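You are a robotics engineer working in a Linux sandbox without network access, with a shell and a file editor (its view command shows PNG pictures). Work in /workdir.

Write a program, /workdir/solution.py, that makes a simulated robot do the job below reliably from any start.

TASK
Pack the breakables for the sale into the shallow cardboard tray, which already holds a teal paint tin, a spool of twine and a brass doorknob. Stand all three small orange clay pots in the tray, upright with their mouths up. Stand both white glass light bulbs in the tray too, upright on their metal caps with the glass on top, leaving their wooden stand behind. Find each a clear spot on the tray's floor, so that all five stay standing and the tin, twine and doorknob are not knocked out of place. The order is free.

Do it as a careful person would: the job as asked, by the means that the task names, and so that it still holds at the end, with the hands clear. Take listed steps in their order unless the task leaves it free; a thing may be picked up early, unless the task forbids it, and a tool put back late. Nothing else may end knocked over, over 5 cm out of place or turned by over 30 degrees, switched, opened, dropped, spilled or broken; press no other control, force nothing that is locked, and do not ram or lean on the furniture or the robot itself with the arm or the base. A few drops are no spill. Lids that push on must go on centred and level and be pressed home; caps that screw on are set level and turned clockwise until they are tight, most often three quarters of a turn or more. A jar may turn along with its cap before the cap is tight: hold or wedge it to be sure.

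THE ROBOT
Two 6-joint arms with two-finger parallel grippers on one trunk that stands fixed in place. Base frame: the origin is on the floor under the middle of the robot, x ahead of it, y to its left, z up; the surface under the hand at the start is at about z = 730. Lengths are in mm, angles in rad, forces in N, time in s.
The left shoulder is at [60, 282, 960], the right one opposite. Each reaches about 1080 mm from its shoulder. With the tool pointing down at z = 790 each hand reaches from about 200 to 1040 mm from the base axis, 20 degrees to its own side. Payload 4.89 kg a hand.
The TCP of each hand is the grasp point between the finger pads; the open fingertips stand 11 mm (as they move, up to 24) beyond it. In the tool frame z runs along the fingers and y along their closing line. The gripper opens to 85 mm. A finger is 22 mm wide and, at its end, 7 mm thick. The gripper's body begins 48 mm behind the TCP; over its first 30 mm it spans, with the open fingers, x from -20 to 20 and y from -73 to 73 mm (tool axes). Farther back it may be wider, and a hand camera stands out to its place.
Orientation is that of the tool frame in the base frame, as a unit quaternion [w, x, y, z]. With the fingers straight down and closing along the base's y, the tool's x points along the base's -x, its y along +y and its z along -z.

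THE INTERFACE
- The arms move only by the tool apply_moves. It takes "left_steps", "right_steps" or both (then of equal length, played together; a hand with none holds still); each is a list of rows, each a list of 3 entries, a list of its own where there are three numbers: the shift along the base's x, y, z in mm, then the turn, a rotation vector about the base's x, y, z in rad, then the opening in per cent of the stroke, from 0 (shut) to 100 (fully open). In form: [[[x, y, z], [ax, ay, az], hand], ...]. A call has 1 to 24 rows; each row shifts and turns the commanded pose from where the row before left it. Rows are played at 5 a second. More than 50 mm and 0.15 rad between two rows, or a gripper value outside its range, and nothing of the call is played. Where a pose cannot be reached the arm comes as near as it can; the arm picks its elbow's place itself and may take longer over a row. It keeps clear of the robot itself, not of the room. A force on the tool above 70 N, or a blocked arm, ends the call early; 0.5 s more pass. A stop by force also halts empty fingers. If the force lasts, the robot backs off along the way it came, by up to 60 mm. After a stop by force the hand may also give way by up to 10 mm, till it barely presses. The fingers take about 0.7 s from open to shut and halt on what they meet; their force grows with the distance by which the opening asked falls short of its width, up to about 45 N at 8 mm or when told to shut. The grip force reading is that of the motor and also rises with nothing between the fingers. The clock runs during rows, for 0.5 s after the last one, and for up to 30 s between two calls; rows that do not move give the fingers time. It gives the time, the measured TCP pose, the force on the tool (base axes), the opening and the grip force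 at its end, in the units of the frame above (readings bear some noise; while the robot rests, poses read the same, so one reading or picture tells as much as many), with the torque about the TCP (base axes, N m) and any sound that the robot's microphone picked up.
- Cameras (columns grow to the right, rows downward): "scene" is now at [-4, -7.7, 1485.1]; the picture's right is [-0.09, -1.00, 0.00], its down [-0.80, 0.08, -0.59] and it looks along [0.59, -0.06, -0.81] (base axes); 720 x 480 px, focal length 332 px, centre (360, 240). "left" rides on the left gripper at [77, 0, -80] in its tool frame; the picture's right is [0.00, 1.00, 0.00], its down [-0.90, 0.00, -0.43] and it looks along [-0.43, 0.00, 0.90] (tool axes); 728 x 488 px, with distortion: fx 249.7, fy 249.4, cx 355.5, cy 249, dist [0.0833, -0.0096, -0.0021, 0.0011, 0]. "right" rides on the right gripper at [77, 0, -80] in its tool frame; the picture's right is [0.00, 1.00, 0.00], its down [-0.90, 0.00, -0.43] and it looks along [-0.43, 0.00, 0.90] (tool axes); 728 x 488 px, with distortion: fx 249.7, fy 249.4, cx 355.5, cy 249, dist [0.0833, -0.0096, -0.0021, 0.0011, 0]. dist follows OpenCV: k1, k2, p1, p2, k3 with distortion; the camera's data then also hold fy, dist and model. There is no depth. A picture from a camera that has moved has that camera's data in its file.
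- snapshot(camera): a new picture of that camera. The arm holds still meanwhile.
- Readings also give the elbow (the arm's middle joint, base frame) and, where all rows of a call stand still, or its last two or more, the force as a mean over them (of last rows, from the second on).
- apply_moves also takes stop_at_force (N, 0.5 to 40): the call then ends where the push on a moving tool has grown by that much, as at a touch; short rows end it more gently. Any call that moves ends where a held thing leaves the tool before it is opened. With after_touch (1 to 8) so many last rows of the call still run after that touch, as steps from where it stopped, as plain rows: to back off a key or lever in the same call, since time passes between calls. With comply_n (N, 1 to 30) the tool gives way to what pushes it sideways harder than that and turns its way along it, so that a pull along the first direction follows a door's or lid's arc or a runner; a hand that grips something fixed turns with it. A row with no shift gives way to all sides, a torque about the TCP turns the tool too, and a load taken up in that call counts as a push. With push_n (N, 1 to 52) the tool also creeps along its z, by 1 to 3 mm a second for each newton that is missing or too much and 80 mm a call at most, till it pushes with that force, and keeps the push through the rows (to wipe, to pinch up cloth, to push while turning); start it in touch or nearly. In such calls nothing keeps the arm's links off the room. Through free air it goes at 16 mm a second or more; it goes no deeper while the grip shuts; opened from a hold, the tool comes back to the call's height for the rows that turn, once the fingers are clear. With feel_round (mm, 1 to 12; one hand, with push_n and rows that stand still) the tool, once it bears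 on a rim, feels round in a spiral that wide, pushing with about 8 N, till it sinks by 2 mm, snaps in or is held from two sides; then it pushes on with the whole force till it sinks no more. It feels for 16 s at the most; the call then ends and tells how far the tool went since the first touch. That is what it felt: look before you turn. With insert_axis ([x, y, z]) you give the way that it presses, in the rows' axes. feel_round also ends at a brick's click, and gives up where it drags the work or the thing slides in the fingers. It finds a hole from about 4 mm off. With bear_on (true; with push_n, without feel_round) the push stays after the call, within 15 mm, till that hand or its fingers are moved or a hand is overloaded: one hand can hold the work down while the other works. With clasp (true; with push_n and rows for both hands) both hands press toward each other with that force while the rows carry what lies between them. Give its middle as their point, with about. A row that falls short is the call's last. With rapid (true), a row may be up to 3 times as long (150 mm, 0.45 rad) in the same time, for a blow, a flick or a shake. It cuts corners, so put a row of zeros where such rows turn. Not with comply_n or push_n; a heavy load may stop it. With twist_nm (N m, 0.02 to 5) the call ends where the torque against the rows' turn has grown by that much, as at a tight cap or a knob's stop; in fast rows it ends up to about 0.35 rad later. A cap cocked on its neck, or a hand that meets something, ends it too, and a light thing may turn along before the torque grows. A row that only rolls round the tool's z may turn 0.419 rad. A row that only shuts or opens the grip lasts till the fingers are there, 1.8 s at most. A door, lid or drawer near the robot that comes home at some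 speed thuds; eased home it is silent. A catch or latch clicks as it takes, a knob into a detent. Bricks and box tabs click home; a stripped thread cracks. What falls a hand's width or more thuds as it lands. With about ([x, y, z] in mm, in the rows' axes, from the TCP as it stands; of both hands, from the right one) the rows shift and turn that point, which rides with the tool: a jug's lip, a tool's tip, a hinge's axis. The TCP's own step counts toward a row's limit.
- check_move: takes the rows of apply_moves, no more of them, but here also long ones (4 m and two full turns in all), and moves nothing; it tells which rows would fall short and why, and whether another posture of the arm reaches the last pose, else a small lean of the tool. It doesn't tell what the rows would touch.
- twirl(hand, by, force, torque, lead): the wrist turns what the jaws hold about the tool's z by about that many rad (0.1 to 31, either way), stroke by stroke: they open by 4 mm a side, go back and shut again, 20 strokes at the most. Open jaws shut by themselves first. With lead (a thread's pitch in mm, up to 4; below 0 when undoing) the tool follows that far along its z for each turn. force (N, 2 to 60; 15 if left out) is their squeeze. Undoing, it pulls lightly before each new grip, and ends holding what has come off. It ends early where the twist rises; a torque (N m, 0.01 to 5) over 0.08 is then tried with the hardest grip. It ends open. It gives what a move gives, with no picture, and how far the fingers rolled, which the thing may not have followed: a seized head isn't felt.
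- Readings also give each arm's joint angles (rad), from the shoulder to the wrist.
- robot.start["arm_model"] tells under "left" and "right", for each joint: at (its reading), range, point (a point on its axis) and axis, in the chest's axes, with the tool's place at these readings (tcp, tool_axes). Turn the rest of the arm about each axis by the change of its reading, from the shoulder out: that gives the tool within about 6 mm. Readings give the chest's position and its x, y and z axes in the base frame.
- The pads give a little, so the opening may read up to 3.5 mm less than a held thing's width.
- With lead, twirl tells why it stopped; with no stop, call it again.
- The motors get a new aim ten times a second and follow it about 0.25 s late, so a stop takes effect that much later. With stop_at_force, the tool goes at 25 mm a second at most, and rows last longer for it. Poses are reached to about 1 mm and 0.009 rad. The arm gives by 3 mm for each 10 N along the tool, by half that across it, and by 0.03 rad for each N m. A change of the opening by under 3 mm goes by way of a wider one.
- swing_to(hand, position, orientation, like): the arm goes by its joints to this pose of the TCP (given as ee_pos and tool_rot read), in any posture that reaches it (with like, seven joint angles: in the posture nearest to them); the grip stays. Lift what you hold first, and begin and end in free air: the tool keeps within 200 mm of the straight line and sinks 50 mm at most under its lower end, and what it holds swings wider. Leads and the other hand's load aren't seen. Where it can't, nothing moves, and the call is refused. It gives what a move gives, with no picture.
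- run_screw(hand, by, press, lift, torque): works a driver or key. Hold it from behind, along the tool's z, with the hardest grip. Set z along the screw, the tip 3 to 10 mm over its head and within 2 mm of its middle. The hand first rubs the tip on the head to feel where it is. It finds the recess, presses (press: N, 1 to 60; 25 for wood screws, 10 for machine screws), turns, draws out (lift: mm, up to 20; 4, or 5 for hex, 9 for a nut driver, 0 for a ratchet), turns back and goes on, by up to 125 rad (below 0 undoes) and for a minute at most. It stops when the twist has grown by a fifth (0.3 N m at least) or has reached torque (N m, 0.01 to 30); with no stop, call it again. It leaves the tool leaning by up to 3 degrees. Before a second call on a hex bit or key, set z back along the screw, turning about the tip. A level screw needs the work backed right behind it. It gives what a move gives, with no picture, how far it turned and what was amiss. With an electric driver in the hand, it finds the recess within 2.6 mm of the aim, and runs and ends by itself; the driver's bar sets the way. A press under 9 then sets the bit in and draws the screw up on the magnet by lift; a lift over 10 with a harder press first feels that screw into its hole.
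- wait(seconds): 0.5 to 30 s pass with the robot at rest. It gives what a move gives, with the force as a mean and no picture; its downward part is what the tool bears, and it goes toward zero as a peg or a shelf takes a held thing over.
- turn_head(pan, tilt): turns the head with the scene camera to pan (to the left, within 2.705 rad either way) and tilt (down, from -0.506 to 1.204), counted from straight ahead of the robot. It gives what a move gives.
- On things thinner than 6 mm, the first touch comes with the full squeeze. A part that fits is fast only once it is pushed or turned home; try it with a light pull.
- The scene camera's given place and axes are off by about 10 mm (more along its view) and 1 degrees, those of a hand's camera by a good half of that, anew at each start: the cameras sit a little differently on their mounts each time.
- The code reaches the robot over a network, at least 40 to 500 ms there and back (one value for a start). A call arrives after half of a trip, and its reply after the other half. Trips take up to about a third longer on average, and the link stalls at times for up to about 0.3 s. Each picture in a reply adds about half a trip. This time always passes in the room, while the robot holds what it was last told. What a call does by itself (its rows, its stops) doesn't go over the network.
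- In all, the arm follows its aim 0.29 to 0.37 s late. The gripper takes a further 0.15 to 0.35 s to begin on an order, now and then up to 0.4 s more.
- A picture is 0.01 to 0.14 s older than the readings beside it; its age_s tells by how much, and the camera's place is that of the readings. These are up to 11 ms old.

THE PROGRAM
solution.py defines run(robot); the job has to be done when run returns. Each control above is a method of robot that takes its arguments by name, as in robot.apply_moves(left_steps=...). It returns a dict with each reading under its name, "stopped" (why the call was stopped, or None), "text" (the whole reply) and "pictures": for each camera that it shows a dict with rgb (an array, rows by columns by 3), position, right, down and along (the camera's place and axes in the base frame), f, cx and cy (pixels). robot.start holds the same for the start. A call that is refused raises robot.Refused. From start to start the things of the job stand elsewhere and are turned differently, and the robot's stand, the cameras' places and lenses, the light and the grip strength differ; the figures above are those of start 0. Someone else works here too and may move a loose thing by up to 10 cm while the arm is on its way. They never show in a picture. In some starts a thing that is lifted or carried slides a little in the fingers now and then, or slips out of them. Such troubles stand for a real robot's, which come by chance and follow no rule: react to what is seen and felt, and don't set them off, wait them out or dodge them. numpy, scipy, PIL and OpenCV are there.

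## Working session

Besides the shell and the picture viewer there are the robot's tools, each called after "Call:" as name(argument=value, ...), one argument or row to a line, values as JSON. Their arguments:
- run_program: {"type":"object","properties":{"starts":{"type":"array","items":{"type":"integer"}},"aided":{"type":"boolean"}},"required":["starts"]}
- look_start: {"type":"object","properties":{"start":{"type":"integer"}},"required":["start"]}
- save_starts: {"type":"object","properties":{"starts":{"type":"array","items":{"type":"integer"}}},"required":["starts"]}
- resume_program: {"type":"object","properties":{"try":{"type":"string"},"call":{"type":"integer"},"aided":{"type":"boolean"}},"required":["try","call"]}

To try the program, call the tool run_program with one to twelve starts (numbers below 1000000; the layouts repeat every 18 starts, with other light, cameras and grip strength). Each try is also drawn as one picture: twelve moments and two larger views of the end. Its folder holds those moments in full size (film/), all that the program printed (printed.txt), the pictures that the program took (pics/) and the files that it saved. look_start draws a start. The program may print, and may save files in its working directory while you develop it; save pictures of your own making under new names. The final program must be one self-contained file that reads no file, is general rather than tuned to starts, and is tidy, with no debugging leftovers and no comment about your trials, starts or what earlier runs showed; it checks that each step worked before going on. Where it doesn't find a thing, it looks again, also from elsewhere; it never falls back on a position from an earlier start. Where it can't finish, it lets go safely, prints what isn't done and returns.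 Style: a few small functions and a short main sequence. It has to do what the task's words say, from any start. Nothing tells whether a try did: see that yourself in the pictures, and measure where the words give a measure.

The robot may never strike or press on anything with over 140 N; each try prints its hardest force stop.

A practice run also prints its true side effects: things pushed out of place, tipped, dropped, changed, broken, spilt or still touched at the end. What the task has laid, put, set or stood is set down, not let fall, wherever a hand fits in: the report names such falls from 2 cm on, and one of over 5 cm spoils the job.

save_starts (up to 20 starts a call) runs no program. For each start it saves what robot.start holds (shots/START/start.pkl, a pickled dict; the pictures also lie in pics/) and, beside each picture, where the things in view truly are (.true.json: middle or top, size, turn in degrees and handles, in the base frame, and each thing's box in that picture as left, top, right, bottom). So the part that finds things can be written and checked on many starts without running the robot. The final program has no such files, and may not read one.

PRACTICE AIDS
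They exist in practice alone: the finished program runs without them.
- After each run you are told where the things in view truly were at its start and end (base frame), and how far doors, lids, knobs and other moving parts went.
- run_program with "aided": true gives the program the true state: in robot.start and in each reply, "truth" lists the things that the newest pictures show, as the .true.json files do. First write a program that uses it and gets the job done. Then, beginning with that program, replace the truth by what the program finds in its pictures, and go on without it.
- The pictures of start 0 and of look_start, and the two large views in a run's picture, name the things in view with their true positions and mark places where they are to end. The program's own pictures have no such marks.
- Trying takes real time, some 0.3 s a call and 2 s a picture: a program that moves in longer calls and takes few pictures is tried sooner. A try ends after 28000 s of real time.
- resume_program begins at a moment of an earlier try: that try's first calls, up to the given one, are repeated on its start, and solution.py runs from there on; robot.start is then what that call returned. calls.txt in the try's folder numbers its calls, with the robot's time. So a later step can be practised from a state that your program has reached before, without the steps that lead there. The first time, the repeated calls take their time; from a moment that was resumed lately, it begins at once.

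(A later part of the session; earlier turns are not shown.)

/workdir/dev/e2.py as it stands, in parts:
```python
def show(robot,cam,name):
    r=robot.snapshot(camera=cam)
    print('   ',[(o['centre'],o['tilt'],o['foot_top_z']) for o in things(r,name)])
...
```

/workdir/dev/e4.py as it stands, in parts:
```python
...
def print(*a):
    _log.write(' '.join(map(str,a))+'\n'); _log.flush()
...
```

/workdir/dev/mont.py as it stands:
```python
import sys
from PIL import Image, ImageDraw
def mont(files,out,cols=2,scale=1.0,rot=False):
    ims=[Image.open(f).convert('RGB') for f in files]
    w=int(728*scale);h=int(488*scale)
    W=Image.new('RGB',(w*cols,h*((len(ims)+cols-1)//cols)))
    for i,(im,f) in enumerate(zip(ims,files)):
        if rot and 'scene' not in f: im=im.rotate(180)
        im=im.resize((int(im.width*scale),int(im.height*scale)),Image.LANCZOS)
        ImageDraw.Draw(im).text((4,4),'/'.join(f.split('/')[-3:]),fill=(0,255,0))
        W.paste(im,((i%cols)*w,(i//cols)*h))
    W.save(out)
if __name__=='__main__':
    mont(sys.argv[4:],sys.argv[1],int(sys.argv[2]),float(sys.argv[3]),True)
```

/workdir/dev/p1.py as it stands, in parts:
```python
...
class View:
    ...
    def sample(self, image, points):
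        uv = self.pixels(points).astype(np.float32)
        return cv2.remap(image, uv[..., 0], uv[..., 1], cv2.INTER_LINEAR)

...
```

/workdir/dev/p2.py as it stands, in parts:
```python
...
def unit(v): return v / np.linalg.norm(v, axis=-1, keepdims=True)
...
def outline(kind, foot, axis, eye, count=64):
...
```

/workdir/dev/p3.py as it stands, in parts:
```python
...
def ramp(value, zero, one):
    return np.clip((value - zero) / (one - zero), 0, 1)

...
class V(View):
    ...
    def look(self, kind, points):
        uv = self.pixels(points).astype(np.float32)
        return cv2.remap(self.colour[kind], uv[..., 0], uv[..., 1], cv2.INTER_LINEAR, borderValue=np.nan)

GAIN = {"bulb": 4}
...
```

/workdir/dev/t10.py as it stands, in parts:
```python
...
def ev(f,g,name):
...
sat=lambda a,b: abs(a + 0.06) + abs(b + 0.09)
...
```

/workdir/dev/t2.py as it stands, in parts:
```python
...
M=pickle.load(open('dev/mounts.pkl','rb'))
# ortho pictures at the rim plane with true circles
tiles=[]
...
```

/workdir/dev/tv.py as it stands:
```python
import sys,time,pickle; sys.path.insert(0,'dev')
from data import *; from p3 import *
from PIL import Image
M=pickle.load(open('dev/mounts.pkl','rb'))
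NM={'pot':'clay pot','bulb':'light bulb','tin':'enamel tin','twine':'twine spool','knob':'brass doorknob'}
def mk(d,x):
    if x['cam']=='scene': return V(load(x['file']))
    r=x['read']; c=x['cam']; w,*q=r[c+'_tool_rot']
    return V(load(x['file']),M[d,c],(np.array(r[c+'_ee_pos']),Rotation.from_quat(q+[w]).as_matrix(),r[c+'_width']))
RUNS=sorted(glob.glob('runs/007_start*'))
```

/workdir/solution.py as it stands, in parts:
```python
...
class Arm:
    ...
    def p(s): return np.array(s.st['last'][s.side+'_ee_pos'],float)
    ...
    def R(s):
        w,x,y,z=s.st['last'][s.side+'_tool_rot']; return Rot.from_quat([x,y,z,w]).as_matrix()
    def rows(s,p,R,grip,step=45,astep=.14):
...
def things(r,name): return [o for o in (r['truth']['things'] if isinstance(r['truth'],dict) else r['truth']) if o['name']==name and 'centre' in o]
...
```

```bash
cd /workdir; sed -i '/^ev(/d' dev/t10.py; cp dev/t10.py dev/t10b.py; cat >> dev/t10b.py <<'E'
def mkag(pen,rs=150,rmin=2):
  def agreement(views, kind, foot, axis, shifts):
    total, seen = 0, 0
    for view in views:
        points, normals = outline(kind, foot, axis, view.position)
        reach = normals * max(rmin, np.linalg.norm(foot - view.position) / rs)
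        deep,inner,outer=(view.look(kind, points + k*reach + shifts[:, None]) for k in (-3,-1,1))
        step = inner-outer-pen*np.maximum(inner-deep,0) if pen>=0 else np.minimum(inner,deep)-outer
        total = total + np.nansum(np.tanh(p3.GAIN.get(kind, 2) * step), 1) / len(points)
        seen = seen + np.isfinite(step).mean(1)
    return total / np.maximum(seen, 0.7)
  p3.agreement=agreement
W=lambda a,b,l: ramp(l-3*np.maximum(a+b,-a-b-.4), -1.2, 0.8)
for pen in (0,1,2,4):
  mkag(pen); ev(W,8,'warm3 pen%s'%pen)
mkag(2,200,1.5); ev(W,8,'warm3 narrow')
mkag(2); ev(lambda a,b,l: ramp(l-2*np.maximum(a+b,-a-b-.4), -1.2, 0.7),8,'warm2')
mkag(2); ev(lambda a,b,l: ramp(l-2*sat(a,b), -1.5, 0.3),8,'lin2')
tiles=[]
for tag,v,B in D:
    if tag=='pre bulb':
        b=min(B,key=lambda b:-b[1]); P,N=outline('bulb',b,UP,v.position)
        c=P.mean(0); r=unit(np.cross(c-v.position,UP)); dn=np.cross(unit(c-v.position),r); a=np.arange(-55,55,.6)
        G=c+a[None,:,None]*r+a[:,None,None]*dn
        tiles.append(np.vstack([v.sample(v.rgb,G),np.repeat(np.nan_to_num(v.sample(W(*v.abl).astype(np.float32),G))[...,None]*255,3,2).astype(np.uint8)]))
Image.fromarray(np.vstack([np.hstack(tiles[:10]),np.hstack(tiles[10:20])])).save('v.png')
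E
python3 dev/t10b.py
```

```text
warm3 pen0 8
   far bulb  true 0.81..0.92 false 0.59..0.67 err [1.07 0.07] [2.99 2.32] blob 26.0
   pre bulb  true 0.56..0.79 false 0.50..0.59 err [-0.39  0.22] [4.02 1.32] blob 66.0
   end       true 1.00..1.00 false 0.54..0.62 err [0.72 0.52] [2.65 1.98] blob 6.0
warm3 pen1 8
   far bulb  true 0.78..0.89 false 0.50..0.58 err [1.02 0.07] [2.98 1.99] blob 26.0
   pre bulb  true 0.51..0.71 false 0.41..0.57 err [-0.08  0.24] [3.34 1.65] blob 66.0
   end       true 1.00..1.00 false 0.46..0.57 err [0.72 0.52] [2.65 1.98] blob 6.0
warm3 pen2 8
   far bulb  true 0.75..0.87 false 0.44..0.51 err [0.69 0.19] [2.65 1.99] blob 26.0
   pre bulb  true 0.44..0.62 false 0.36..0.54 err [-0.28  0.22] [3.35 1.32] blob 66.0
   end       true 1.00..1.00 false 0.43..0.57 err [0.76 0.49] [2.65 1.98] blob 6.0
warm3 pen4 8
   far bulb  true 0.66..0.84 false 0.37..0.46 err [0.02 0.36] [3.01 0.99] blob 26.0
   pre bulb  true 0.27..0.50 false 0.32..0.52 err [2.29 1.54] [28.66 11.65] blob 66.0
   end       true 1.00..1.00 false 0.41..0.56 err [0.69 0.52] [2.65 1.98] blob 6.0
warm3 narrow 8
   far bulb  true 0.71..0.85 false 0.43..0.53 err [ 0.42 -0.13] [1.66 1.66] blob 26.0
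   pre bulb  true 0.43..0.60 false 0.33..0.40 err [0.02 0.11] [2.34 1.66] blob 66.0
   end       true 1.00..1.00 false 0.42..0.53 err [0.46 0.32] [1.66 1.32] blob 6.0
warm2 8
   far bulb  true 0.72..0.84 false 0.42..0.50 err [0.74 0.22] [3.34 1.99] blob 26.0
   pre bulb  true 0.43..0.62 false 0.36..0.52 err [-0.41  0.32] [3.68 1.65] blob 66.0
   end       true 1.00..1.00 false 0.44..0.58 err [0.86 0.36] [2.65 1.98] blob 6.0
lin2 8
   far bulb  true 0.70..0.82 false 0.47..0.69 err [0.76 0.34] [2.99 2.32] blob 22.0
   pre bulb  true 0.44..0.64 false 0.36..0.53 err [-0.89  0.59] [3.68 1.66] blob 63.0
   end       true 1.00..1.00 false 0.39..0.59 err [0.82 0.36] [2.65 1.98] blob 4.0
```

View /workdir/v.png

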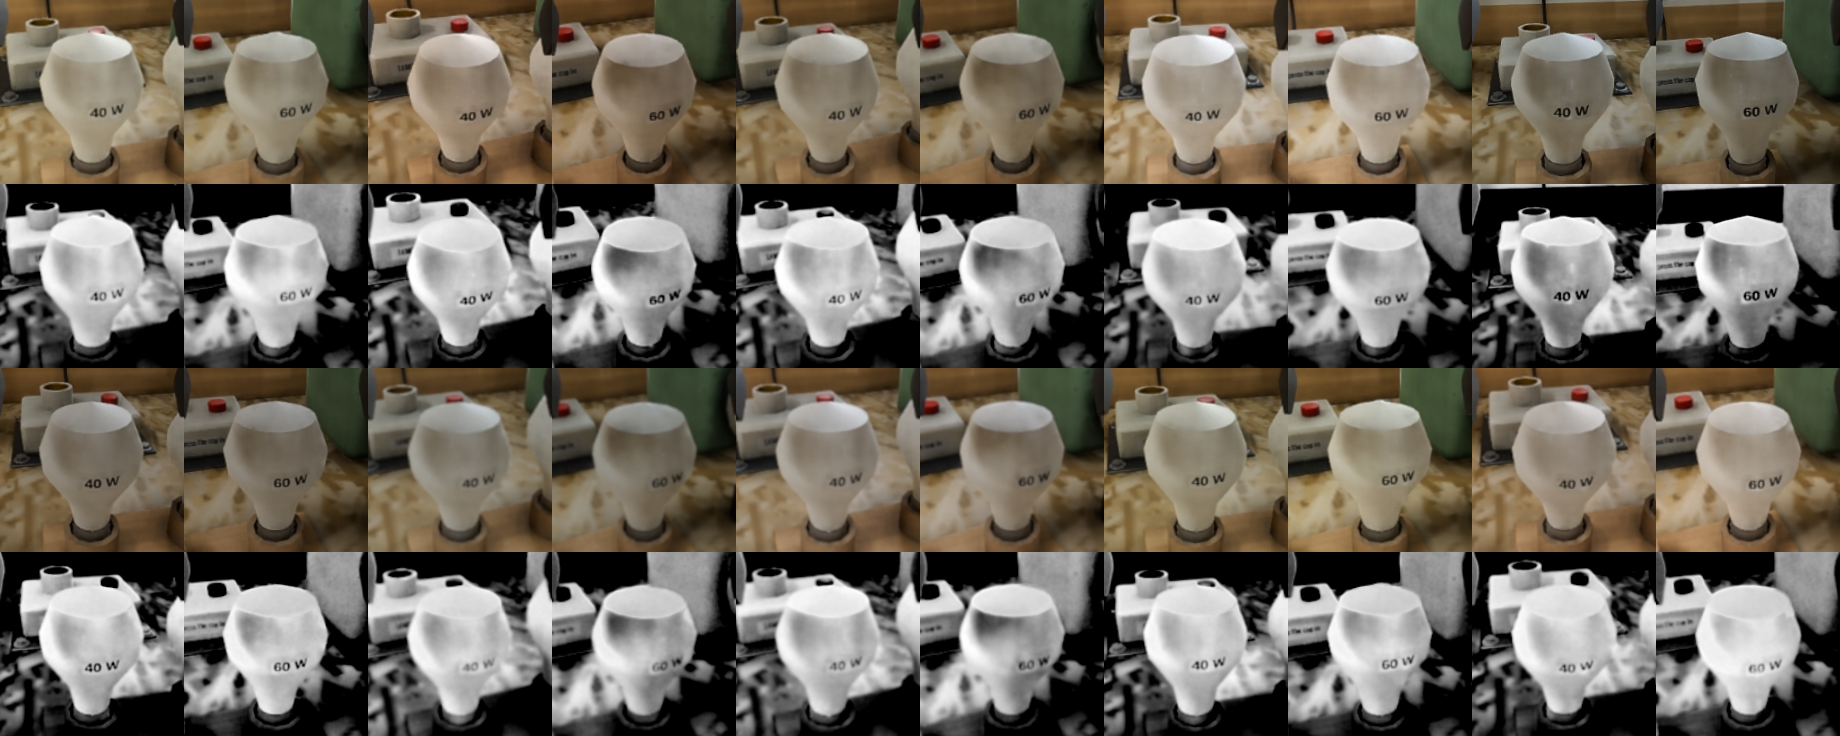

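```bash
cd /workdir; sed -i '/^for pen in/,$d' dev/t10b.py; cat >> dev/t10b.py <<'E'
mkag(0.5,200,1.5)
for wa,wb,wl in ((3,3,1),(0,5,1),(0,5,.3),(1.5,4,.6),(0,3,1)):
  ev(lambda a,b,l: ramp(wl*l-np.maximum(wa*a+wb*b,-3*(a+b+.4)), -1.4, 0.8),10,'w %s %s %s'%(wa,wb,wl))
E
python3 dev/t10b.py
```

```text
w 3 3 1 10
   far bulb  true 0.77..0.89 false 0.52..0.59 err [ 1.04 -0.08] [2.65 1.99] blob 26.0
   pre bulb  true 0.55..0.72 false 0.44..0.52 err [0.02 0.01] [2.68 1.01] blob 66.0
   end       true 1.00..1.00 false 0.53..0.60 err [0.42 0.26] [1.34 1.32] blob 6.0
w 0 5 1 10
   far bulb  true 0.77..0.89 false 0.55..0.67 err [ 0.76 -0.03] [2.32 1.99] blob 27.0
   pre bulb  true 0.52..0.74 false 0.43..0.50 err [0.27 0.07] [2.   1.01] blob 66.0
   end       true 1.00..1.00 false 0.58..0.79 err [0.26 0.32] [1.34 1.32] blob 4.0
w 0 5 0.3 10
   far bulb  true 0.58..0.80 false 0.54..0.63 err [1.02 0.01] [2.65 1.32] blob 22.0
   pre bulb  true 0.35..0.62 false 0.41..0.48 err [1.52 2.12] [29.   14.65] blob 71.0
   end       true 1.00..1.00 false 0.60..0.78 err [0.19 0.36] [1.01 1.32] blob 4.0
w 1.5 4 0.6 10
   far bulb  true 0.76..0.88 false 0.52..0.67 err [ 0.99 -0.06] [2.32 1.66] blob 22.0
   pre bulb  true 0.37..0.69 false 0.42..0.47 err [1.97 0.39] [30.98  9.66] blob 70.0
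   end       true 1.00..1.00 false 0.59..0.75 err [0.19 0.32] [1.34 1.65] blob 4.0
w 0 3 1 10
   far bulb  true 0.72..0.85 false 0.53..0.67 err [ 0.22 -0.14] [2.32 1.99] blob 30.0
   pre bulb  true 0.54..0.73 false 0.42..0.50 err [-0.13  0.14] [1.99 1.01] blob 66.0
   end       true 0.99..1.00 false 0.55..0.76 err [0.42 0.32] [1.34 1.32] blob 6.0
```

```bash
cd /workdir; cat > dev/sol.py <<'E'
"""Stand three clay pots and two light bulbs on clear spots of the cardboard tray.

Lengths are in mm and places in the robot's base frame; angles are in degrees.
"""
import itertools
from collections import namedtuple
from dataclasses import dataclass, replace

import cv2
import numpy as np
from scipy import ndimage, optimize
from scipy.spatial.transform import Rotation

UP = np.array([0.0, 0.0, 1.0])
TABLE = 730.0
FLOOR, RIM = TABLE + 4, TABLE + 55  # of the tray
TRAY = np.array([115.0, 175.0])  # half of its inside
CRUISE = TABLE + 210  # an empty hand clears everything at this height
WANTED = {"pot": 3, "bulb": 2}
PROFILES = {  # (height, radius) along each thing's axis; of a bulb only the glass
    "pot": [(0, 26), (56, 37), (56, 42), (71, 42)],
    "bulb": [(27, 12), (42, 15), (78, 30.5), (101, 21), (109, 1)],
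    "tin": [(0, 43), (90, 43), (90, 45), (99, 45)],
    "twine": [(0, 35), (60, 35)],
    "knob": [(0, 25), (6, 25), (10, 10), (28, 10), (42, 25), (54, 22), (60, 5)],
}
MIDDLE = {"pot": 45, "bulb": 78, "tin": 80, "twine": 50, "knob": 45}
SURVEY = [  # of the left hand, mirrored for the right: place, heading, lean
    ((520, 280, 950), -55, -10),
    ((500, 440, 950), 45, 5),
    ((560, 200, 1040), -10, 25),
    ((520, 440, 1030), 0, -10),
]


class Stuck(Exception):
    """The job cannot go on."""


# ---------------------------------------------------------------- geometry

def unit(vector):
    return vector / np.linalg.norm(vector, axis=-1, keepdims=True)


def about(axis, degrees):
    return Rotation.from_euler(axis, degrees, degrees=True).as_matrix()


def pointing(heading=0, lean=0):
    """Tool axes with the fingers down, leaning towards the heading."""
    return about("z", heading) @ about("y", -lean) @ np.diag([-1.0, 1.0, -1.0])


def frame_along(axis):
    """The level frame, tipped the shortest way to have its z along axis."""
    return Rotation.align_vectors([axis], [UP])[0].as_matrix()


def grid(centre, half, z, step):
    x, y = (c + step * np.arange(-(h // step), h // step + 1) for c, h in zip(centre, np.broadcast_to(half, 2)))
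    return np.stack(np.broadcast_arrays(x[:, None], y[None, :], float(z)), -1)


def hand_parts(width):
    """Points that fill the pads, knuckles, palm, body and camera, in the tool frame."""
    inner, tip = width / 2, 24 - 13 * (width / 85) ** 2
    boxes = [
        ((-11, 11), (inner, inner + 10), (tip - 38, tip)),
        ((-11, 11), (-inner - 10, -inner), (tip - 38, tip)),
        ((-16, 16), (-inner - 30, inner + 30), (-50, tip - 46)),
        ((-20, 20), (-73, 73), (-78, -48)),
        ((-53, 37), (-45, 45), (-200, -82)),
        ((60, 100), (-16, 16), (-120, -80)),
    ]
    fill = lambda low, high: np.linspace(low, high, min(int((high - low) / 8) + 2, 12))
    return [np.array(list(itertools.product(*(fill(*side) for side in box)))) for box in boxes]


@dataclass(eq=False)
class Thing:
    kind: str
    foot: np.ndarray
    axis: np.ndarray
    score: float = 0.0

    @property
    def middle(self):
        return self.foot + MIDDLE[self.kind] * self.axis

    @property
    def upright(self):
        return self.axis[2] > 0.98

    def rings(self):
        height, radius = np.array(PROFILES[self.kind], float).T[:, :, None, None]
        angle = np.linspace(0, 2 * np.pi, 32, endpoint=False)
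        circle = np.column_stack([np.cos(angle), np.sin(angle)]) @ frame_along(self.axis).T[:2]
        return self.foot + height * self.axis + radius * circle

    def distance(self, points):
        """About how far the points lie outside the thing."""
        height, radius = np.array(PROFILES[self.kind], float).T
        along = (points - self.foot) @ self.axis
        out = np.linalg.norm(points - self.foot - along[..., None] * self.axis, axis=-1)
        return np.maximum(out - np.interp(along, height, radius), np.maximum(-along, along - height[-1]))

    def outline(self, eye):
        """Points round the silhouette as it is seen from eye, and their outward normals."""
        rays = self.rings() - eye
        sight = rays.mean((0, 1))
        plane = frame_along(unit(sight)).T[:2]
        flat = rays @ plane.T * (sight @ sight / (rays @ sight))[..., None]
        mask = np.zeros((400, 400), np.uint8)
        for pair in zip(flat, flat[1:]):
            cv2.fillConvexPoly(mask, cv2.convexHull(np.int32(np.vstack(pair) * 16 + 1600.5)), 1, shift=3)
        border = max(cv2.findContours(mask, cv2.RETR_EXTERNAL, cv2.CHAIN_APPROX_NONE)[0], key=len)[:, 0]
        border = ndimage.gaussian_filter1d((border - 200) / 2, 3, axis=0, mode="wrap")
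        normals = unit(np.roll(border, -2, 0) - np.roll(border, 2, 0))[:, ::-1] * [-1, 1]
        some = np.linspace(0, len(border), 64, endpoint=False).astype(int)
        return eye + sight + border[some] @ plane, normals[some] @ plane


@dataclass
class Tray:
    centre: np.ndarray
    yaw: float
    score: float

    def outside(self, points):
        """How far the points lie outside the inner faces of the walls."""
        return (np.abs((points - self.centre) @ about("z", self.yaw))[..., :2] - TRAY).max(-1)

    def distance(self, points):
        return np.maximum(np.abs(self.outside(points) - 2) - 3, points[..., 2] - RIM)


# ------------------------------------------------------------------ seeing

def ramp(value, zero, one):
    return np.clip((value - zero) / (one - zero), 0, 1)


def colour_maps(rgb):
    """How much each pixel looks like each thing, with the light's colour taken out."""
    red, green, blue = np.log(cv2.GaussianBlur(rgb.astype(np.float32), (0, 0), 0.7) + 6).transpose(2, 0, 1)
    bright = green > np.percentile(green, 70)
    a, b, light = (c - np.median(c[bright]) for c in (red - green, green - blue, green))
    return {
        "pot": ramp(a - b / 2, 0.1, 0.27) * ramp(a - b / 2, 0.9, 0.6) * ramp(b, -0.05, 0.08),
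        "bulb": 4 * ramp(light - np.maximum(2 * a + 3 * b, -3 * (a + b + 0.4)), -1.3, 0.8),
        "tin": ramp(-a - b, -0.1, 0.25),
        "twine": ramp(b - 1.2 * a, 0.04, 0.18) * ramp(b - a, 0.7, 0.45),
        "knob": ramp(b - a, 0.35, 0.7),
        "rim": light - a - b,
        "light": light,
    }


class View:
    """A picture as colour maps, with its camera corrected by mount (a shift and a turn)."""

    def __init__(self, picture, mount=np.zeros(6), hidden=()):
        self.picture = picture
        self.seat(mount)
        self.maps = colour_maps(np.asarray(picture["rgb"]))
        for part, image in itertools.product(hidden, self.maps.values()):
            cv2.fillConvexPoly(image, cv2.convexHull(self.pixels(part).astype(np.int32)), np.nan)

    def seat(self, mount):
        axes = np.column_stack([self.picture[key] for key in ("right", "down", "along")])
        self.eye = self.picture["position"] + axes @ mount[:3]
        self.axes = axes @ Rotation.from_rotvec(mount[3:]).as_matrix()

    def pixels(self, points):
        lens = self.picture
        local = (points - self.eye) @ self.axes
        x, y = (np.clip(local[..., k] / np.maximum(local[..., 2], 1e-3), -2, 2) for k in (0, 1))
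        k1, k2, p1, p2, k3 = lens.get("dist", np.zeros(5))
        r2 = np.minimum(x * x + y * y, 4)
        gain = 1 + r2 * (k1 + r2 * (k2 + r2 * k3))
        u = lens["f"] * (x * gain + 2 * p1 * x * y + p2 * (r2 + 2 * x * x)) + lens["cx"]
        v = lens.get("fy", lens["f"]) * (y * gain + 2 * p2 * x * y + p1 * (r2 + 2 * y * y)) + lens["cy"]
        return np.stack([u, v], -1).astype(np.float32)

    def sample(self, name, points):
        """A map's values at the points; NaN where they are not in view."""
        return cv2.remap(self.maps[name], self.pixels(points), None, cv2.INTER_LINEAR, borderValue=np.nan)


def seen_mean(values):
    return np.nansum(values, 0) / np.maximum(np.isfinite(values).sum(0), 1)


def table_matches(first, second):
    """Pairs of places where the two views put the same patch of the table."""
    plane = grid((first.eye + second.eye)[:2] / 2, 400, TABLE, 1)
    images = [np.nan_to_num(view.sample("light", plane)) for view in (first, second)]
    one, other = (np.clip(cv2.GaussianBlur(i, (0, 0), 1.5) - cv2.GaussianBlur(i, (0, 0), 10), -0.25, 0.25) for i in images)
    peak = lambda m: (m[0] - m[2]) / (2 * (m[0] - 2 * m[1] + m[2]) - 1e-9)
    pairs = []
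    for r, c in itertools.product(range(50, 750, 25), repeat=2):
        patch = one[r - 20:r + 21, c - 20:c + 21]
        if patch.std() > 0.015:
            match = cv2.matchTemplate(other[r - 48:r + 49, c - 48:c + 49], patch, cv2.TM_CCOEFF_NORMED)
            i, j = np.unravel_index(match.argmax(), match.shape)
            if match[i, j] > 0.75 and 0 < i < 56 and 0 < j < 56:
                shift = [i - 28 + peak(match[i - 1:i + 2, j]), j - 28 + peak(match[i, j - 1:j + 2]), 0]
                pairs.append([plane[r, c], plane[r, c] + shift])
    return np.reshape(pairs, (-1, 2, 3))


def calibrate(views):
    """Find the mount that makes one camera's views agree on the table's grain, and apply it."""
    sights = []
    for pair in itertools.combinations(views, 2):
        places = table_matches(*pair)
        sights.append([(view, (places[:, k] - view.eye) @ view.axes) for k, view in enumerate(pair)])

    def on_table(view, rays):
        rays = rays @ view.axes.T
        return (view.eye + rays * (TABLE - view.eye[2]) / rays[:, 2:])[:, :2].ravel()

    def misfit(mount):
        for view in views:
            view.seat(mount)
        return np.concatenate([on_table(*a) - on_table(*b) for a, b in sights] + [mount / scale / 20])

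    mount, scale = np.zeros(6), np.repeat([1, 0.002], 3)
    for tolerance in (4, 1.5, 0.5):
        mount = optimize.least_squares(misfit, mount, loss="cauchy", f_scale=tolerance, x_scale=scale).x
    misfit(mount)
    return mount


def find_tray(views, centre, span, step, yaws):
    """The rectangle within span of centre that best follows the inner edge of a light rim."""
    found = []
    for yaw in yaws:
        plane = grid((0, 0), TRAY + span + 9, RIM, step) @ about("z", yaw).T + [*centre[:2], 0]
        maps, score = np.array([view.sample("rim", plane) for view in views]), 0
        for axis, sign in itertools.product((0, 1), (1, -1)):
            at = lambda image, mm: np.roll(image, -sign * round(mm / step), axis - 2)
            edge = seen_mean(np.tanh(3 * (at(maps, 3) - at(maps, -3))))
            score += at(ndimage.uniform_filter1d(edge, int(2 * TRAY[1 - axis] / step) | 1, 1 - axis), TRAY[axis]) / 4
        score[np.linalg.norm(plane[..., :2] - centre[:2], axis=-1) > span] = -1
        found.append(Tray(plane.reshape(-1, 3)[score.argmax()], yaw, score.max()))
    return max(found, key=lambda tray: tray.score)


def agreement(views, thing, shifts=np.zeros((1, 3))):
    """For each shift of the thing, the share of its outline that runs along a border of its colour."""
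    total = seen = 0
    for view in views:
        points, normals = thing.outline(view.eye)
        reach = normals * max(1.8, np.linalg.norm(thing.middle - view.eye) / 170)
        inner, outer = (view.sample(thing.kind, points + side + shifts[:, None]) for side in (-reach, reach))
        total = total + np.nansum(np.tanh(2 * (inner - outer)), 1) / len(points)
        seen = seen + np.isfinite(inner - outer).mean(1)
    return total / np.maximum(seen, 0.7)


def slide(views, thing, stages=((27, 3), (4, 1), (1, 0.25))):
    """The thing, shifted on its level to where it agrees best with the views."""
    for span, step in stages:
        shifts = grid((0, 0), span, 0, step).reshape(-1, 3)
        scores = agreement(views, thing, shifts)
        thing = replace(thing, foot=thing.foot + shifts[scores.argmax()], score=scores.max())
    return thing


def blobs(views, kind, centre, half, z, count):
    """The places at height z that stand out most in the thing's colour."""
    plane = grid(centre[:2], half, z, 4)
    mean = seen_mean(np.array([view.sample(kind, plane) for view in views])).astype(np.float32)
    blob = cv2.GaussianBlur(mean, (0, 0), 4.5) - cv2.GaussianBlur(mean, (0, 0), 10)
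    peaks = (blob == ndimage.maximum_filter(blob, 9)) & (blob > 0.03)
    return plane[peaks][np.argsort(-blob[peaks])[:count]]


# ------------------------------------------------------------------ moving

class Arm:
    def __init__(self, robot, side):
        self.robot, self.side = robot, side
        self.sign = 1 if side == "left" else -1
        self.mount, self.opening = np.zeros(6), 85.0
        self.read(robot.start)

    def read(self, reply):
        w, x, y, z = reply[self.side + "_tool_rot"]
        self.turn = Rotation.from_quat([x, y, z, w]).as_matrix()
        self.place = np.array(reply[self.side + "_ee_pos"], float)
        self.width = reply[self.side + "_width"]

    def heading_to(self, point):
        return np.degrees(np.arctan2(point[1] - 300 * self.sign, point[0] - 60))

    def row(self, start, end, parts=1):
        spin = Rotation.from_matrix(end[1] @ start[1].T).as_rotvec()
        return [((end[0] - start[0]) / parts).tolist(), (spin / parts).tolist(), self.opening / 0.85]

    def play(self, rows, **options):
        for first in range(0, len(rows), 24):
            reply = self.robot.apply_moves(**{self.side + "_steps": rows[first:first + 24]}, **options)
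            self.read(reply)
            if reply["stopped"]:
                return False
        return True

    def move(self, place, turn=None, step=45, **options):
        """Go straight to a pose; False if something stopped the hand on its way."""
        start, end = (self.place, self.turn), (np.asarray(place, float), self.turn if turn is None else turn)
        shift, spin, _ = self.row(start, end)
        parts = int(max(np.linalg.norm(shift) / step, np.linalg.norm(spin) / 0.14)) + 1
        return self.play([self.row(start, end, parts)] * parts, **options)

    def grip(self, opening):
        self.opening = opening
        return self.play([[[0, 0, 0], [0, 0, 0], opening / 0.85]] * 2)

    def reaches(self, poses):
        poses = [(self.place, self.turn), *poses]
        rows = [self.row(*pair) for pair in zip(poses, poses[1:])]
        try:
            return bool(self.robot.check_move(**{self.side + "_steps": rows}).get("every row is in reach"))
        except self.robot.Refused:
            return False

    def rise(self, z=CRUISE):
        return self.place[2] > z - 5 or self.move([*self.place[:2], z])

    def travel(self, place, turn):
        """Take the empty hand to a pose over the top of everything."""
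        if not (self.rise() and self.move([*place[:2], max(place[2], CRUISE)], turn) and self.move(place, turn)):
            raise Stuck(f"the {self.side} arm was stopped on its way")

    def park(self):
        self.travel(np.array([480, 480 * self.sign, 1020]), pointing())

    def look(self):
        self.grip(self.opening)
        picture = self.robot.snapshot(camera=self.side)["pictures"][self.side]
        parts = [(part - part.mean(0)) * 1.25 + part.mean(0) for part in hand_parts(self.width)[:4]]
        return View(picture, self.mount, [self.place + part @ self.turn.T for part in parts])

    def study(self, point, distance=350):
        """Two views of a point from above, from either side of it."""
        heading = self.heading_to(point)
        slant = np.clip((np.linalg.norm(point[:2] - [60, 300 * self.sign]) - 620) / 6, 0, 45)
        heading, views = heading if slant else 0, []
        turn = pointing(heading, slant - 8)
        eye = point - distance * pointing(heading, slant)[:, 2]
        self.opening = 85
        for side in (80 * self.sign, -80 * self.sign):
            self.travel(eye + turn @ [-77, side, 80], turn)
            views.append(self.look())
        return views


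# ------------------------------------------------------------------ knowing

class Bench:
    """The two arms, and what is known of the tray and the things."""

    def __init__(self, robot):
        self.robot = robot
        self.arms = [Arm(robot, "left"), Arm(robot, "right")]
        self.busy, self.tray, self.things = None, None, []

    def use(self, arm):
        if self.busy not in (None, arm):
            self.busy.park()
        self.busy = arm
        return arm

    def nearest_arm(self, point):
        return self.use(self.busy if self.busy and abs(point[1]) < 150 else self.arms[int(point[1] < 0)])

    def in_tray(self, thing):
        return self.tray.outside(thing.middle) < 0

    def packed(self, thing):
        return self.in_tray(thing) and thing.upright

    def count(self, kind):
        return sum(thing.kind == kind for thing in self.things)

    def level(self, kind, point):
        return FLOOR if self.tray.outside(point) < 0 else TABLE + 8 * (kind == "bulb")

    def update(self, views, centre, half):
        """Replace what is known of the pots and bulbs in an area by what the views show."""
        for kind, wanted in WANTED.items():
            old = [t for t in self.things if t.kind == kind and (abs(t.middle - centre)[:2] < half).all()]
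            self.things = [thing for thing in self.things if thing not in old]
            points = [t.middle for t in old] + list(blobs(views, kind, centre, half, TABLE + MIDDLE[kind], 4 + np.prod(half) // 40000))
            found = [slide(views, Thing(kind, np.array([*p[:2], self.level(kind, p)]), UP)) for p in points]
            LOG("update", kind, [(round(t.score, 2), t.foot.round()) for t in sorted(found, key=lambda t: -t.score)[:6]])
            for thing in sorted(found, key=lambda t: -t.score):
                alone = all(other.distance(thing.middle) > 10 for other in self.things)
                if thing.score > 0.65 and alone and self.count(kind) < wanted:
                    self.things.append(thing)

    def inspect(self):
        """Look into the tray from above, and note its place and all that is in it."""
        views = self.nearest_arm(self.tray.centre).study(self.tray.centre)
        rough = find_tray(views, self.tray.centre, 120, 3, self.tray.yaw + np.arange(-12, 13, 3))
        self.tray = find_tray(views, rough.centre, 6, 1, rough.yaw + np.arange(-2, 2.1, 0.5))
        LOG("tray", self.tray)
        if self.tray.score < 0.45:
            raise Stuck("the tray is not found")
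        self.things = [thing for thing in self.things if thing.kind in WANTED]
        for kind in ("tin", "knob", "twine"):
            points = blobs(views, kind, self.tray.centre, TRAY, FLOOR + MIDDLE[kind], 4)
            found = [slide(views, Thing(kind, np.array([*p[:2], FLOOR]), UP)) for p in points]
            self.things += sorted(found, key=lambda t: -t.score)[:1]
            LOG(self.things[-1])
        self.update(views, self.tray.centre, np.array([150, 220]))

    def survey(self):
        """Calibrate the hand cameras and find the tray and the breakables."""
        views = []
        for arm in self.arms:
            own = []
            for (x, y, z), heading, lean in SURVEY:
                arm.travel(np.array([x, y * arm.sign, z]), pointing(heading * arm.sign, lean))
                own.append(arm.look())
            arm.mount = calibrate(own)
            LOG("mount", arm.mount)
            views += own
        scene = View(self.robot.snapshot(camera="scene")["pictures"]["scene"])
        self.tray = find_tray([scene], np.array([550, 0]), 300, 3, np.arange(-45, 46, 3))
        LOG("rough", self.tray)
        self.update(views, np.array([700, 0, TABLE]), np.array([450, 700]))


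# ----------------------------------------------------------------- planning

Grasp = namedtuple("Grasp", "point turn wide shut held cost")  # in the frame of the upright thing
GRASPS = {
    "pot": [Grasp((0, 33.5 * side, 65), about("x", -10 * side) @ pointing(), 26, 0, 2, 0) for side in (1, -1)],
    "bulb": [Grasp((0, 0, 73), pointing(0, 32), 73, 49, 53, 0)],
}


def lay_out(tray, things, count):
    """Spots for count more things that leave the widest gaps all round."""
    axes = about("z", tray.yaw)
    taken = np.array([np.r_[((t.middle - tray.centre) @ axes)[:2], max(r for _, r in PROFILES[t.kind])] for t in things])
    first, second = np.triu_indices(count, 1)

    def gaps(flat):
        spots = flat.reshape(-1, 2)
        return np.concatenate([
            (TRAY - 38 - spots).ravel(), (TRAY - 38 + spots).ravel(),
            (np.linalg.norm(spots[:, None] - taken[:, :2], axis=-1) - taken[:, 2] - 42).ravel(),
            np.linalg.norm(spots[first] - spots[second], axis=-1) - 84])

    rule = {"type": "ineq", "fun": lambda v: gaps(v[1:]) - v[0]}
    starts = np.random.default_rng(0).uniform(-TRAY + 40, TRAY - 40, (30, count, 2))
    tries = [optimize.minimize(lambda v: -v[0], np.r_[0, s.ravel()], constraints=rule).x[1:] for s in starts]
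    best = max(tries, key=lambda flat: gaps(flat).min())
    LOG("layout", best.round(), gaps(best).min())
    return [tray.centre + axes @ [x, y, FLOOR - RIM] for x, y in best.reshape(-1, 2)]


def choose_spot(bench, thing):
    """Bulbs take the far spots, where the leaning hand passes over the pots; the rest go by nearness."""
    settled = [t for t in bench.things if bench.in_tray(t) and t is not thing and (t.upright or t.kind not in WANTED)]
    pots, bulbs = (n - sum(t.kind == kind for t in settled) for kind, n in WANTED.items())
    spots = sorted(lay_out(bench.tray, settled, pots + bulbs), key=lambda spot: spot[0])
    return min(spots[:pots] if thing.kind == "pot" else spots[pots:], key=lambda s: np.linalg.norm(s - thing.foot))


def hand_poses(bench, arm, thing, grasp, ignore):
    """Poses that grasp the thing from all round its axis, as (cost, place, turn), best first."""
    hand = np.vstack(hand_parts(grasp.wide))
    hand = np.vstack([hand, hand[:200] - [0, 0, 30]])
    others = [t for t in bench.things if t is not ignore and np.linalg.norm(t.middle - thing.middle) < 250]
    far = np.linalg.norm(thing.foot[:2] - [60, 300 * arm.sign]) > 750
    easiest = pointing(arm.heading_to(thing.foot) * far, 30 * far)
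    poses = []
    for spin in range(0, 360, 10):
        frame = frame_along(thing.axis) @ about("z", spin)
        place, turn = thing.foot + frame @ grasp.point, frame @ grasp.turn
        points = place + hand @ turn.T
        room = min(points[:, 2].min() - FLOOR, *(t.distance(points).min() for t in [bench.tray, *others]))
        twist = np.degrees(Rotation.from_matrix(turn @ easiest.T).magnitude())
        if room > 0:
            poses.append((twist / 15 - min(room, 10), place, turn))
    return sorted(poses, key=lambda pose: pose[0])


def plan(bench, thing, spot):
    """An arm, a grasp, and the hand's poses for taking the thing and for standing it on the spot."""
    for arm in sorted(bench.arms, key=lambda arm: -arm.sign * (thing.foot[1] + spot[1] / 2)):
        options = []
        for grasp in GRASPS[thing.kind]:
            takes = hand_poses(bench, arm, thing, grasp, thing)
            puts = hand_poses(bench, arm, Thing(thing.kind, spot, UP), grasp, thing)
            options += [(grasp.cost + t[0] + p[0], grasp, t[1:], p[1:]) for t in takes[:5] for p in puts[:2]]
        for cost, grasp, take, put in sorted(options, key=lambda option: option[0])[:15]:
            over = lambda pose: (np.array([*pose[0][:2], CRUISE]), pose[1])
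            if arm.reaches([over(take), take, over(take), over(put), put]):
                LOG("plan", arm.side, cost, grasp.point, take[0], put[0], Rotation.from_matrix(take[1] @ pointing().T).as_euler("ZYX", True), Rotation.from_matrix(put[1] @ pointing().T).as_euler("ZYX", True))
                return bench.use(arm), grasp, take, put
    return None


# ------------------------------------------------------------------ handling

def back_off(arm):
    arm.move(arm.place - 55 * arm.turn[:, 2], step=15)
    arm.rise()


def pick(arm, thing, grasp, place, turn):
    """Come close, check that the thing is still there, and close the fingers on it."""
    arm.opening = grasp.wide
    arm.travel(place - (60 if thing.kind == "pot" else 75) * turn[:, 2], turn)
    seen = slide([arm.look()], thing, ((12, 2), (2, 0.5)))
    shift = seen.foot - thing.foot
    LOG("confirm", seen.score, shift)
    if seen.score < 0.45 or np.linalg.norm(shift) > 7:
        return False
    if arm.move(place + shift, turn, step=5, stop_at_force=4) and arm.grip(grasp.shut) and arm.width > grasp.held:
        return True
    arm.grip(grasp.wide)
    back_off(arm)
    return False


def carry(bench, arm, thing, grasp, place, turn):
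    """Lift the held thing just clear of all on its way and bring it over the place."""
    way = np.linspace(thing.foot, place, 30)
    passed = [t for t in bench.things if t is not thing and np.linalg.norm((way - t.middle)[:, :2], axis=1).min() < 110]
    z = max([TABLE + 65] + [t.rings()[..., 2].max() for t in passed]) + 18 + grasp.point[2]
    return (arm.move(arm.place + 30 * UP, step=10) and arm.rise(z)
            and arm.move([*place[:2], z], turn) and arm.width > grasp.held)


def set_down(arm, grasp, place, turn):
    """Lower the held thing till it touches; let go only if that is at the expected height."""
    arm.look()
    if arm.move(place + 10 * UP, turn, step=5, stop_at_force=3):
        arm.move(place - 10 * UP, turn, step=2, stop_at_force=2)
    LOG("down", arm.place - place, arm.width)
    if arm.width > grasp.held and arm.place[2] > place[2] + 14:
        raise Stuck("the spot is not clear")
    arm.grip(grasp.wide)
    back_off(arm)


def pack(bench, thing):
    spot = choose_spot(bench, thing)
    way = plan(bench, thing, spot)
    if way is None:
        raise Stuck(f"no way to take the {thing.kind}")
    arm, grasp, take, put = way
    if pick(arm, thing, grasp, *take) and carry(bench, arm, thing, grasp, *put):
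        bench.things.remove(thing)
        set_down(arm, grasp, *put)
    else:
        LOG("failed", arm.place, arm.width)
        point = np.array([*arm.place[:2], RIM])
        bench.things.remove(thing)
        bench.update(arm.study(point), point, np.array([150, 220]))


def run(robot):
    bench = Bench(robot)
    try:
        bench.survey()
        for _ in range(14):
            bench.inspect()
            left = [t for t in bench.things if t.kind in WANTED and not bench.packed(t)]
            if any(bench.count(kind) < n for kind, n in WANTED.items()):
                raise Stuck("missing")
            if not left:
                break
            pack(bench, min(left, key=lambda t: (t.kind != "pot", t.foot[1] * (1 if t.kind == "pot" else -1))))
    except Stuck as reason:
        print("Not done:", reason)
E
cat > dev/spy.py <<'E'


# ---- development wrapper
import json as _json, time as _time
np.set_printoptions(precision=2, suppress=True, linewidth=250)
def LOG(*a):
    with open('log.txt', 'a') as f: print(*a, file=f)
class Spy:
    def __init__(s, r): s.r = r; s.start = r.start; s.Refused = r.Refused; s.meta = []; s.last = dict(r.start); s.n = 0
    def __getattr__(s, name):
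        def call(**k):
            r = getattr(s.r, name)(**k); s.n += 1
            if name == 'snapshot':
                c = k['camera']
                s.meta.append(dict(cam=c, n=s.n, truth=r.get('truth'), read={a: b for a, b in s.last.items() if a.startswith(c) and 'steps' not in a}))
                _json.dump(s.meta, open('meta.json', 'w')); LOG('  #%d snap' % s.n, c)
            elif name == 'check_move':
                if not r.get('every row is in reach'): LOG('  #%d check' % s.n, r['text'][:200].replace('\n', ' '))
            else:
                s.last = r; c = 'left' if 'left_steps' in k else 'right'
                tr = [(o['name'][-4:], o['centre'], o['tilt']) for o in r.get('truth') or [] if o['name'] in ('clay pot', 'light bulb') and 'centre' in o]
                LOG('  #%d t%.1f' % (s.n, r['time']), c, r[c + '_ee_pos'], 'w', r[c + '_width'], 'F', r[c + '_contact_force'], 'g', r[c + '_gripper_force'], 'STOP ' + r['stopped'][:60] if r['stopped'] else '', r.get('sound', '') or '', '|', tr if tr else '')
            return r
        return call
_run = run
def run(robot):
    t = _time.process_time()
    _run(Spy(robot))
    print('cpu %.0f' % (_time.process_time() - t))
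E
cat > dev/mk.sh <<'E'
#!/bin/bash
cd /workdir; cat dev/sol.py "$@" dev/spy.py > solution.py; python3 -c "import ast;ast.parse(open('solution.py').read())"
E
chmod +x dev/mk.sh; dev/mk.sh; python3 - <<'E'
import sys; sys.path.insert(0,'/workdir'); 
import os; os.chdir('/tmp')
from solution import *
print(frame_along(UP), frame_along(-UP), [len(p) for p in hand_parts(73)])
import time; t=time.time()
T=Tray(np.array([475,-50,RIM]),0,1)
th=[Thing(k,np.array([475+x,-50+y,FLOOR]),UP) for k,x,y in (('tin',68,-125),('knob',-8,-140),('twine',-75,-135))]
print(lay_out(T,th,5),time.time()-t); print(open('log.txt').read())
E
```

```text
[[1. 0. 0.]
 [0. 1. 0.]
 [0. 0. 1.]] [[-1.  0.  0.]
 [ 0.  1.  0.]
 [-0.  0. -1.]] [72, 72, 288, 420, 1728, 294]
[array([ 466.02, -107.87,  734.  ]), array([438.36,  71.86, 734.  ]), array([413.14, -24.01, 734.  ]), array([536.86, -38.51, 734.  ]), array([536.86,  60.63, 734.  ])] 0.7371425628662109
layout [ -9. -58. -37. 122. -62.  26.  62.  11.  62. 111.] 15.13808856942562
```

Call:
run_program(
  starts=[20],
  aided=true,
)

```text
start 20: the program ran to its end; ended at 49 s after 41 calls; force stops 0; side effects: none; picture: runs/008_start20/film.png
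truly, at the start (base frame, mm): clay pot middle [533.0, -557.0, 765.0], turned -71.0 degrees; cob tray top [475.0, -100.0, 734.0], turned -90.0 degrees; clay pot middle [453.0, 244.0, 765.0], turned -27.0 degrees; clay pot middle [424.0, 424.0, 765.0], turned 145.0 degrees; light bulb middle [900.0, 20.0, 788.0], turned -90.0 degrees; light bulb middle [900.0, -60.0, 788.0], turned -90.0 degrees; enamel tin middle [543.0, -225.0, 783.0], turned 180.0 degrees; twine spool middle [400.0, -235.0, 764.0], turned 180.0 degrees; brass doorknob middle [467.0, -240.0, 764.0], turned 180.0 degrees; right screw middle [720.0, 225.0, 806.0], slid to 0.0 (shut 0.0, open 24.0); sale ticket middle [650.0, 70.0, 731.0], turned -92.0 degrees; chair leg middle [625.0, -440.0, 750.0], turned -90.0 degrees; chair rail middle [710.0, -441.0, 742.0], turned 176.0 degrees; screw block middle [720.0, 280.0, 760.0], turned -90.0 degrees; long screwdriver middle [659.0, -111.0, 742.0], turned -85.0 degrees; cob tray middle [475.0, -100.0, 757.0], turned -90.0 degrees
truly, at the end (base frame, mm): clay pot middle [533.0, -557.0, 765.0], turned -71.0 degrees; cob tray top [475.0, -100.0, 734.0], turned -90.0 degrees; clay pot middle [453.0, 244.0, 765.0], turned -27.0 degrees; clay pot middle [424.0, 424.0, 765.0], turned 145.0 degrees; light bulb middle [900.0, 20.0, 788.0], turned -90.0 degrees; light bulb middle [900.0, -60.0, 788.0], turned -90.0 degrees; enamel tin middle [543.0, -225.0, 783.0], turned 180.0 degrees; twine spool middle [400.0, -235.0, 764.0], turned 180.0 degrees; brass doorknob middle [467.0, -240.0, 764.0], turned 180.0 degrees; left screw middle [720.0, 335.0, 806.0], slid to 0.0 (shut 0.0, open 24.0); cob tray middle [475.0, -100.0, 757.0], turned -90.0 degrees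; long screwdriver middle [659.0, -111.0, 742.0], turned -85.0 degrees; sold stamp middle [640.0, 570.0, 769.0], turned -100.0 degrees; cash box key middle [674.0, 660.0, 838.0], turned 180.0 degrees; sale ticket middle [650.0, 70.0, 731.0], turned -92.0 degrees; cash box lock middle [674.0, 660.0, 820.0], turned to 0.0 degrees (shut 0.0, open 90.0)
truly, parts that move: right screw slides from 0 (shut) to 24 (open) mm: 0 at the start, 0 to 0 on the way, 0 at the end; left screw slides from 0 (shut) to 24 (open) mm: 0 at the start, 0 to 0 on the way, 0 at the end; cash box lock turns from 0 (shut) to 90 (open) degrees: 0 at the start, 0 to 0 on the way, 0 at the end
Not done: missing
cpu 3
```

```bash
cd /workdir; cut -c1-260 runs/008_start20/log.txt | grep -v '#.* t[0-9]'; python3 dev/mont.py m0.png 3 0.8 $(ls runs/008_start20/pics/*.png | sed -n '6,7p;10,14p')
```

```text
  #4 snap left
  #8 snap left
  #12 snap left
  #16 snap left
mount [ 1.87 -2.21 10.29 -0.    0.01  0.  ]
  #20 snap right
  #24 snap right
  #28 snap right
  #32 snap right
mount [-5.78  3.26  0.52 -0.    0.    0.01]
  #33 snap scene
rough Tray(centre=array([ 490., -102.,  785.]), yaw=np.int64(0), score=np.float64(0.4596995009781173))
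update pot [(np.float64(0.96), array([424., 423., 730.])), (np.float64(0.96), array([453., 244., 730.])), (np.float64(0.95), array([ 532., -556.,  730.])), (np.float64(0.95), array([ 532., -556.,  730.])), (np.float64(0.14), array([ 629., -543.,  730.])), (np.
update bulb [(np.float64(0.57), array([ 662., -688.,  738.])), (np.float64(0.51), array([ 891., -697.,  738.])), (np.float64(0.49), array([ 804., -624.,  738.])), (np.float64(0.47), array([1178.,  256.,  738.])), (np.float64(0.42), array([ 555., -217.,  734.])
  #37 snap right
  #41 snap right
tray Tray(centre=array([ 475., -101.,  785.]), yaw=np.float64(0.0), score=np.float64(0.6827043510525692))
Thing(kind='tin', foot=array([ 541.75, -225.25,  734.  ]), axis=array([0., 0., 1.]), score=np.float64(0.8670928478240967))
Thing(kind='knob', foot=array([ 464.75, -242.  ,  734.  ]), axis=array([0., 0., 1.]), score=np.float64(0.8783410787582397))
Thing(kind='twine', foot=array([ 399.75, -238.25,  734.  ]), axis=array([0., 0., 1.]), score=np.float64(0.5406125783920288))
update pot [(np.float64(0.1), array([ 636., -351.,  730.]))]
update bulb [(np.float64(0.46), array([616.,  31., 738.])), (np.float64(0.41), array([ 475., -334.,  738.])), (np.float64(0.4), array([ 552., -236.,  734.])), (np.float64(0.33), array([552.,  94., 738.]))]
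```

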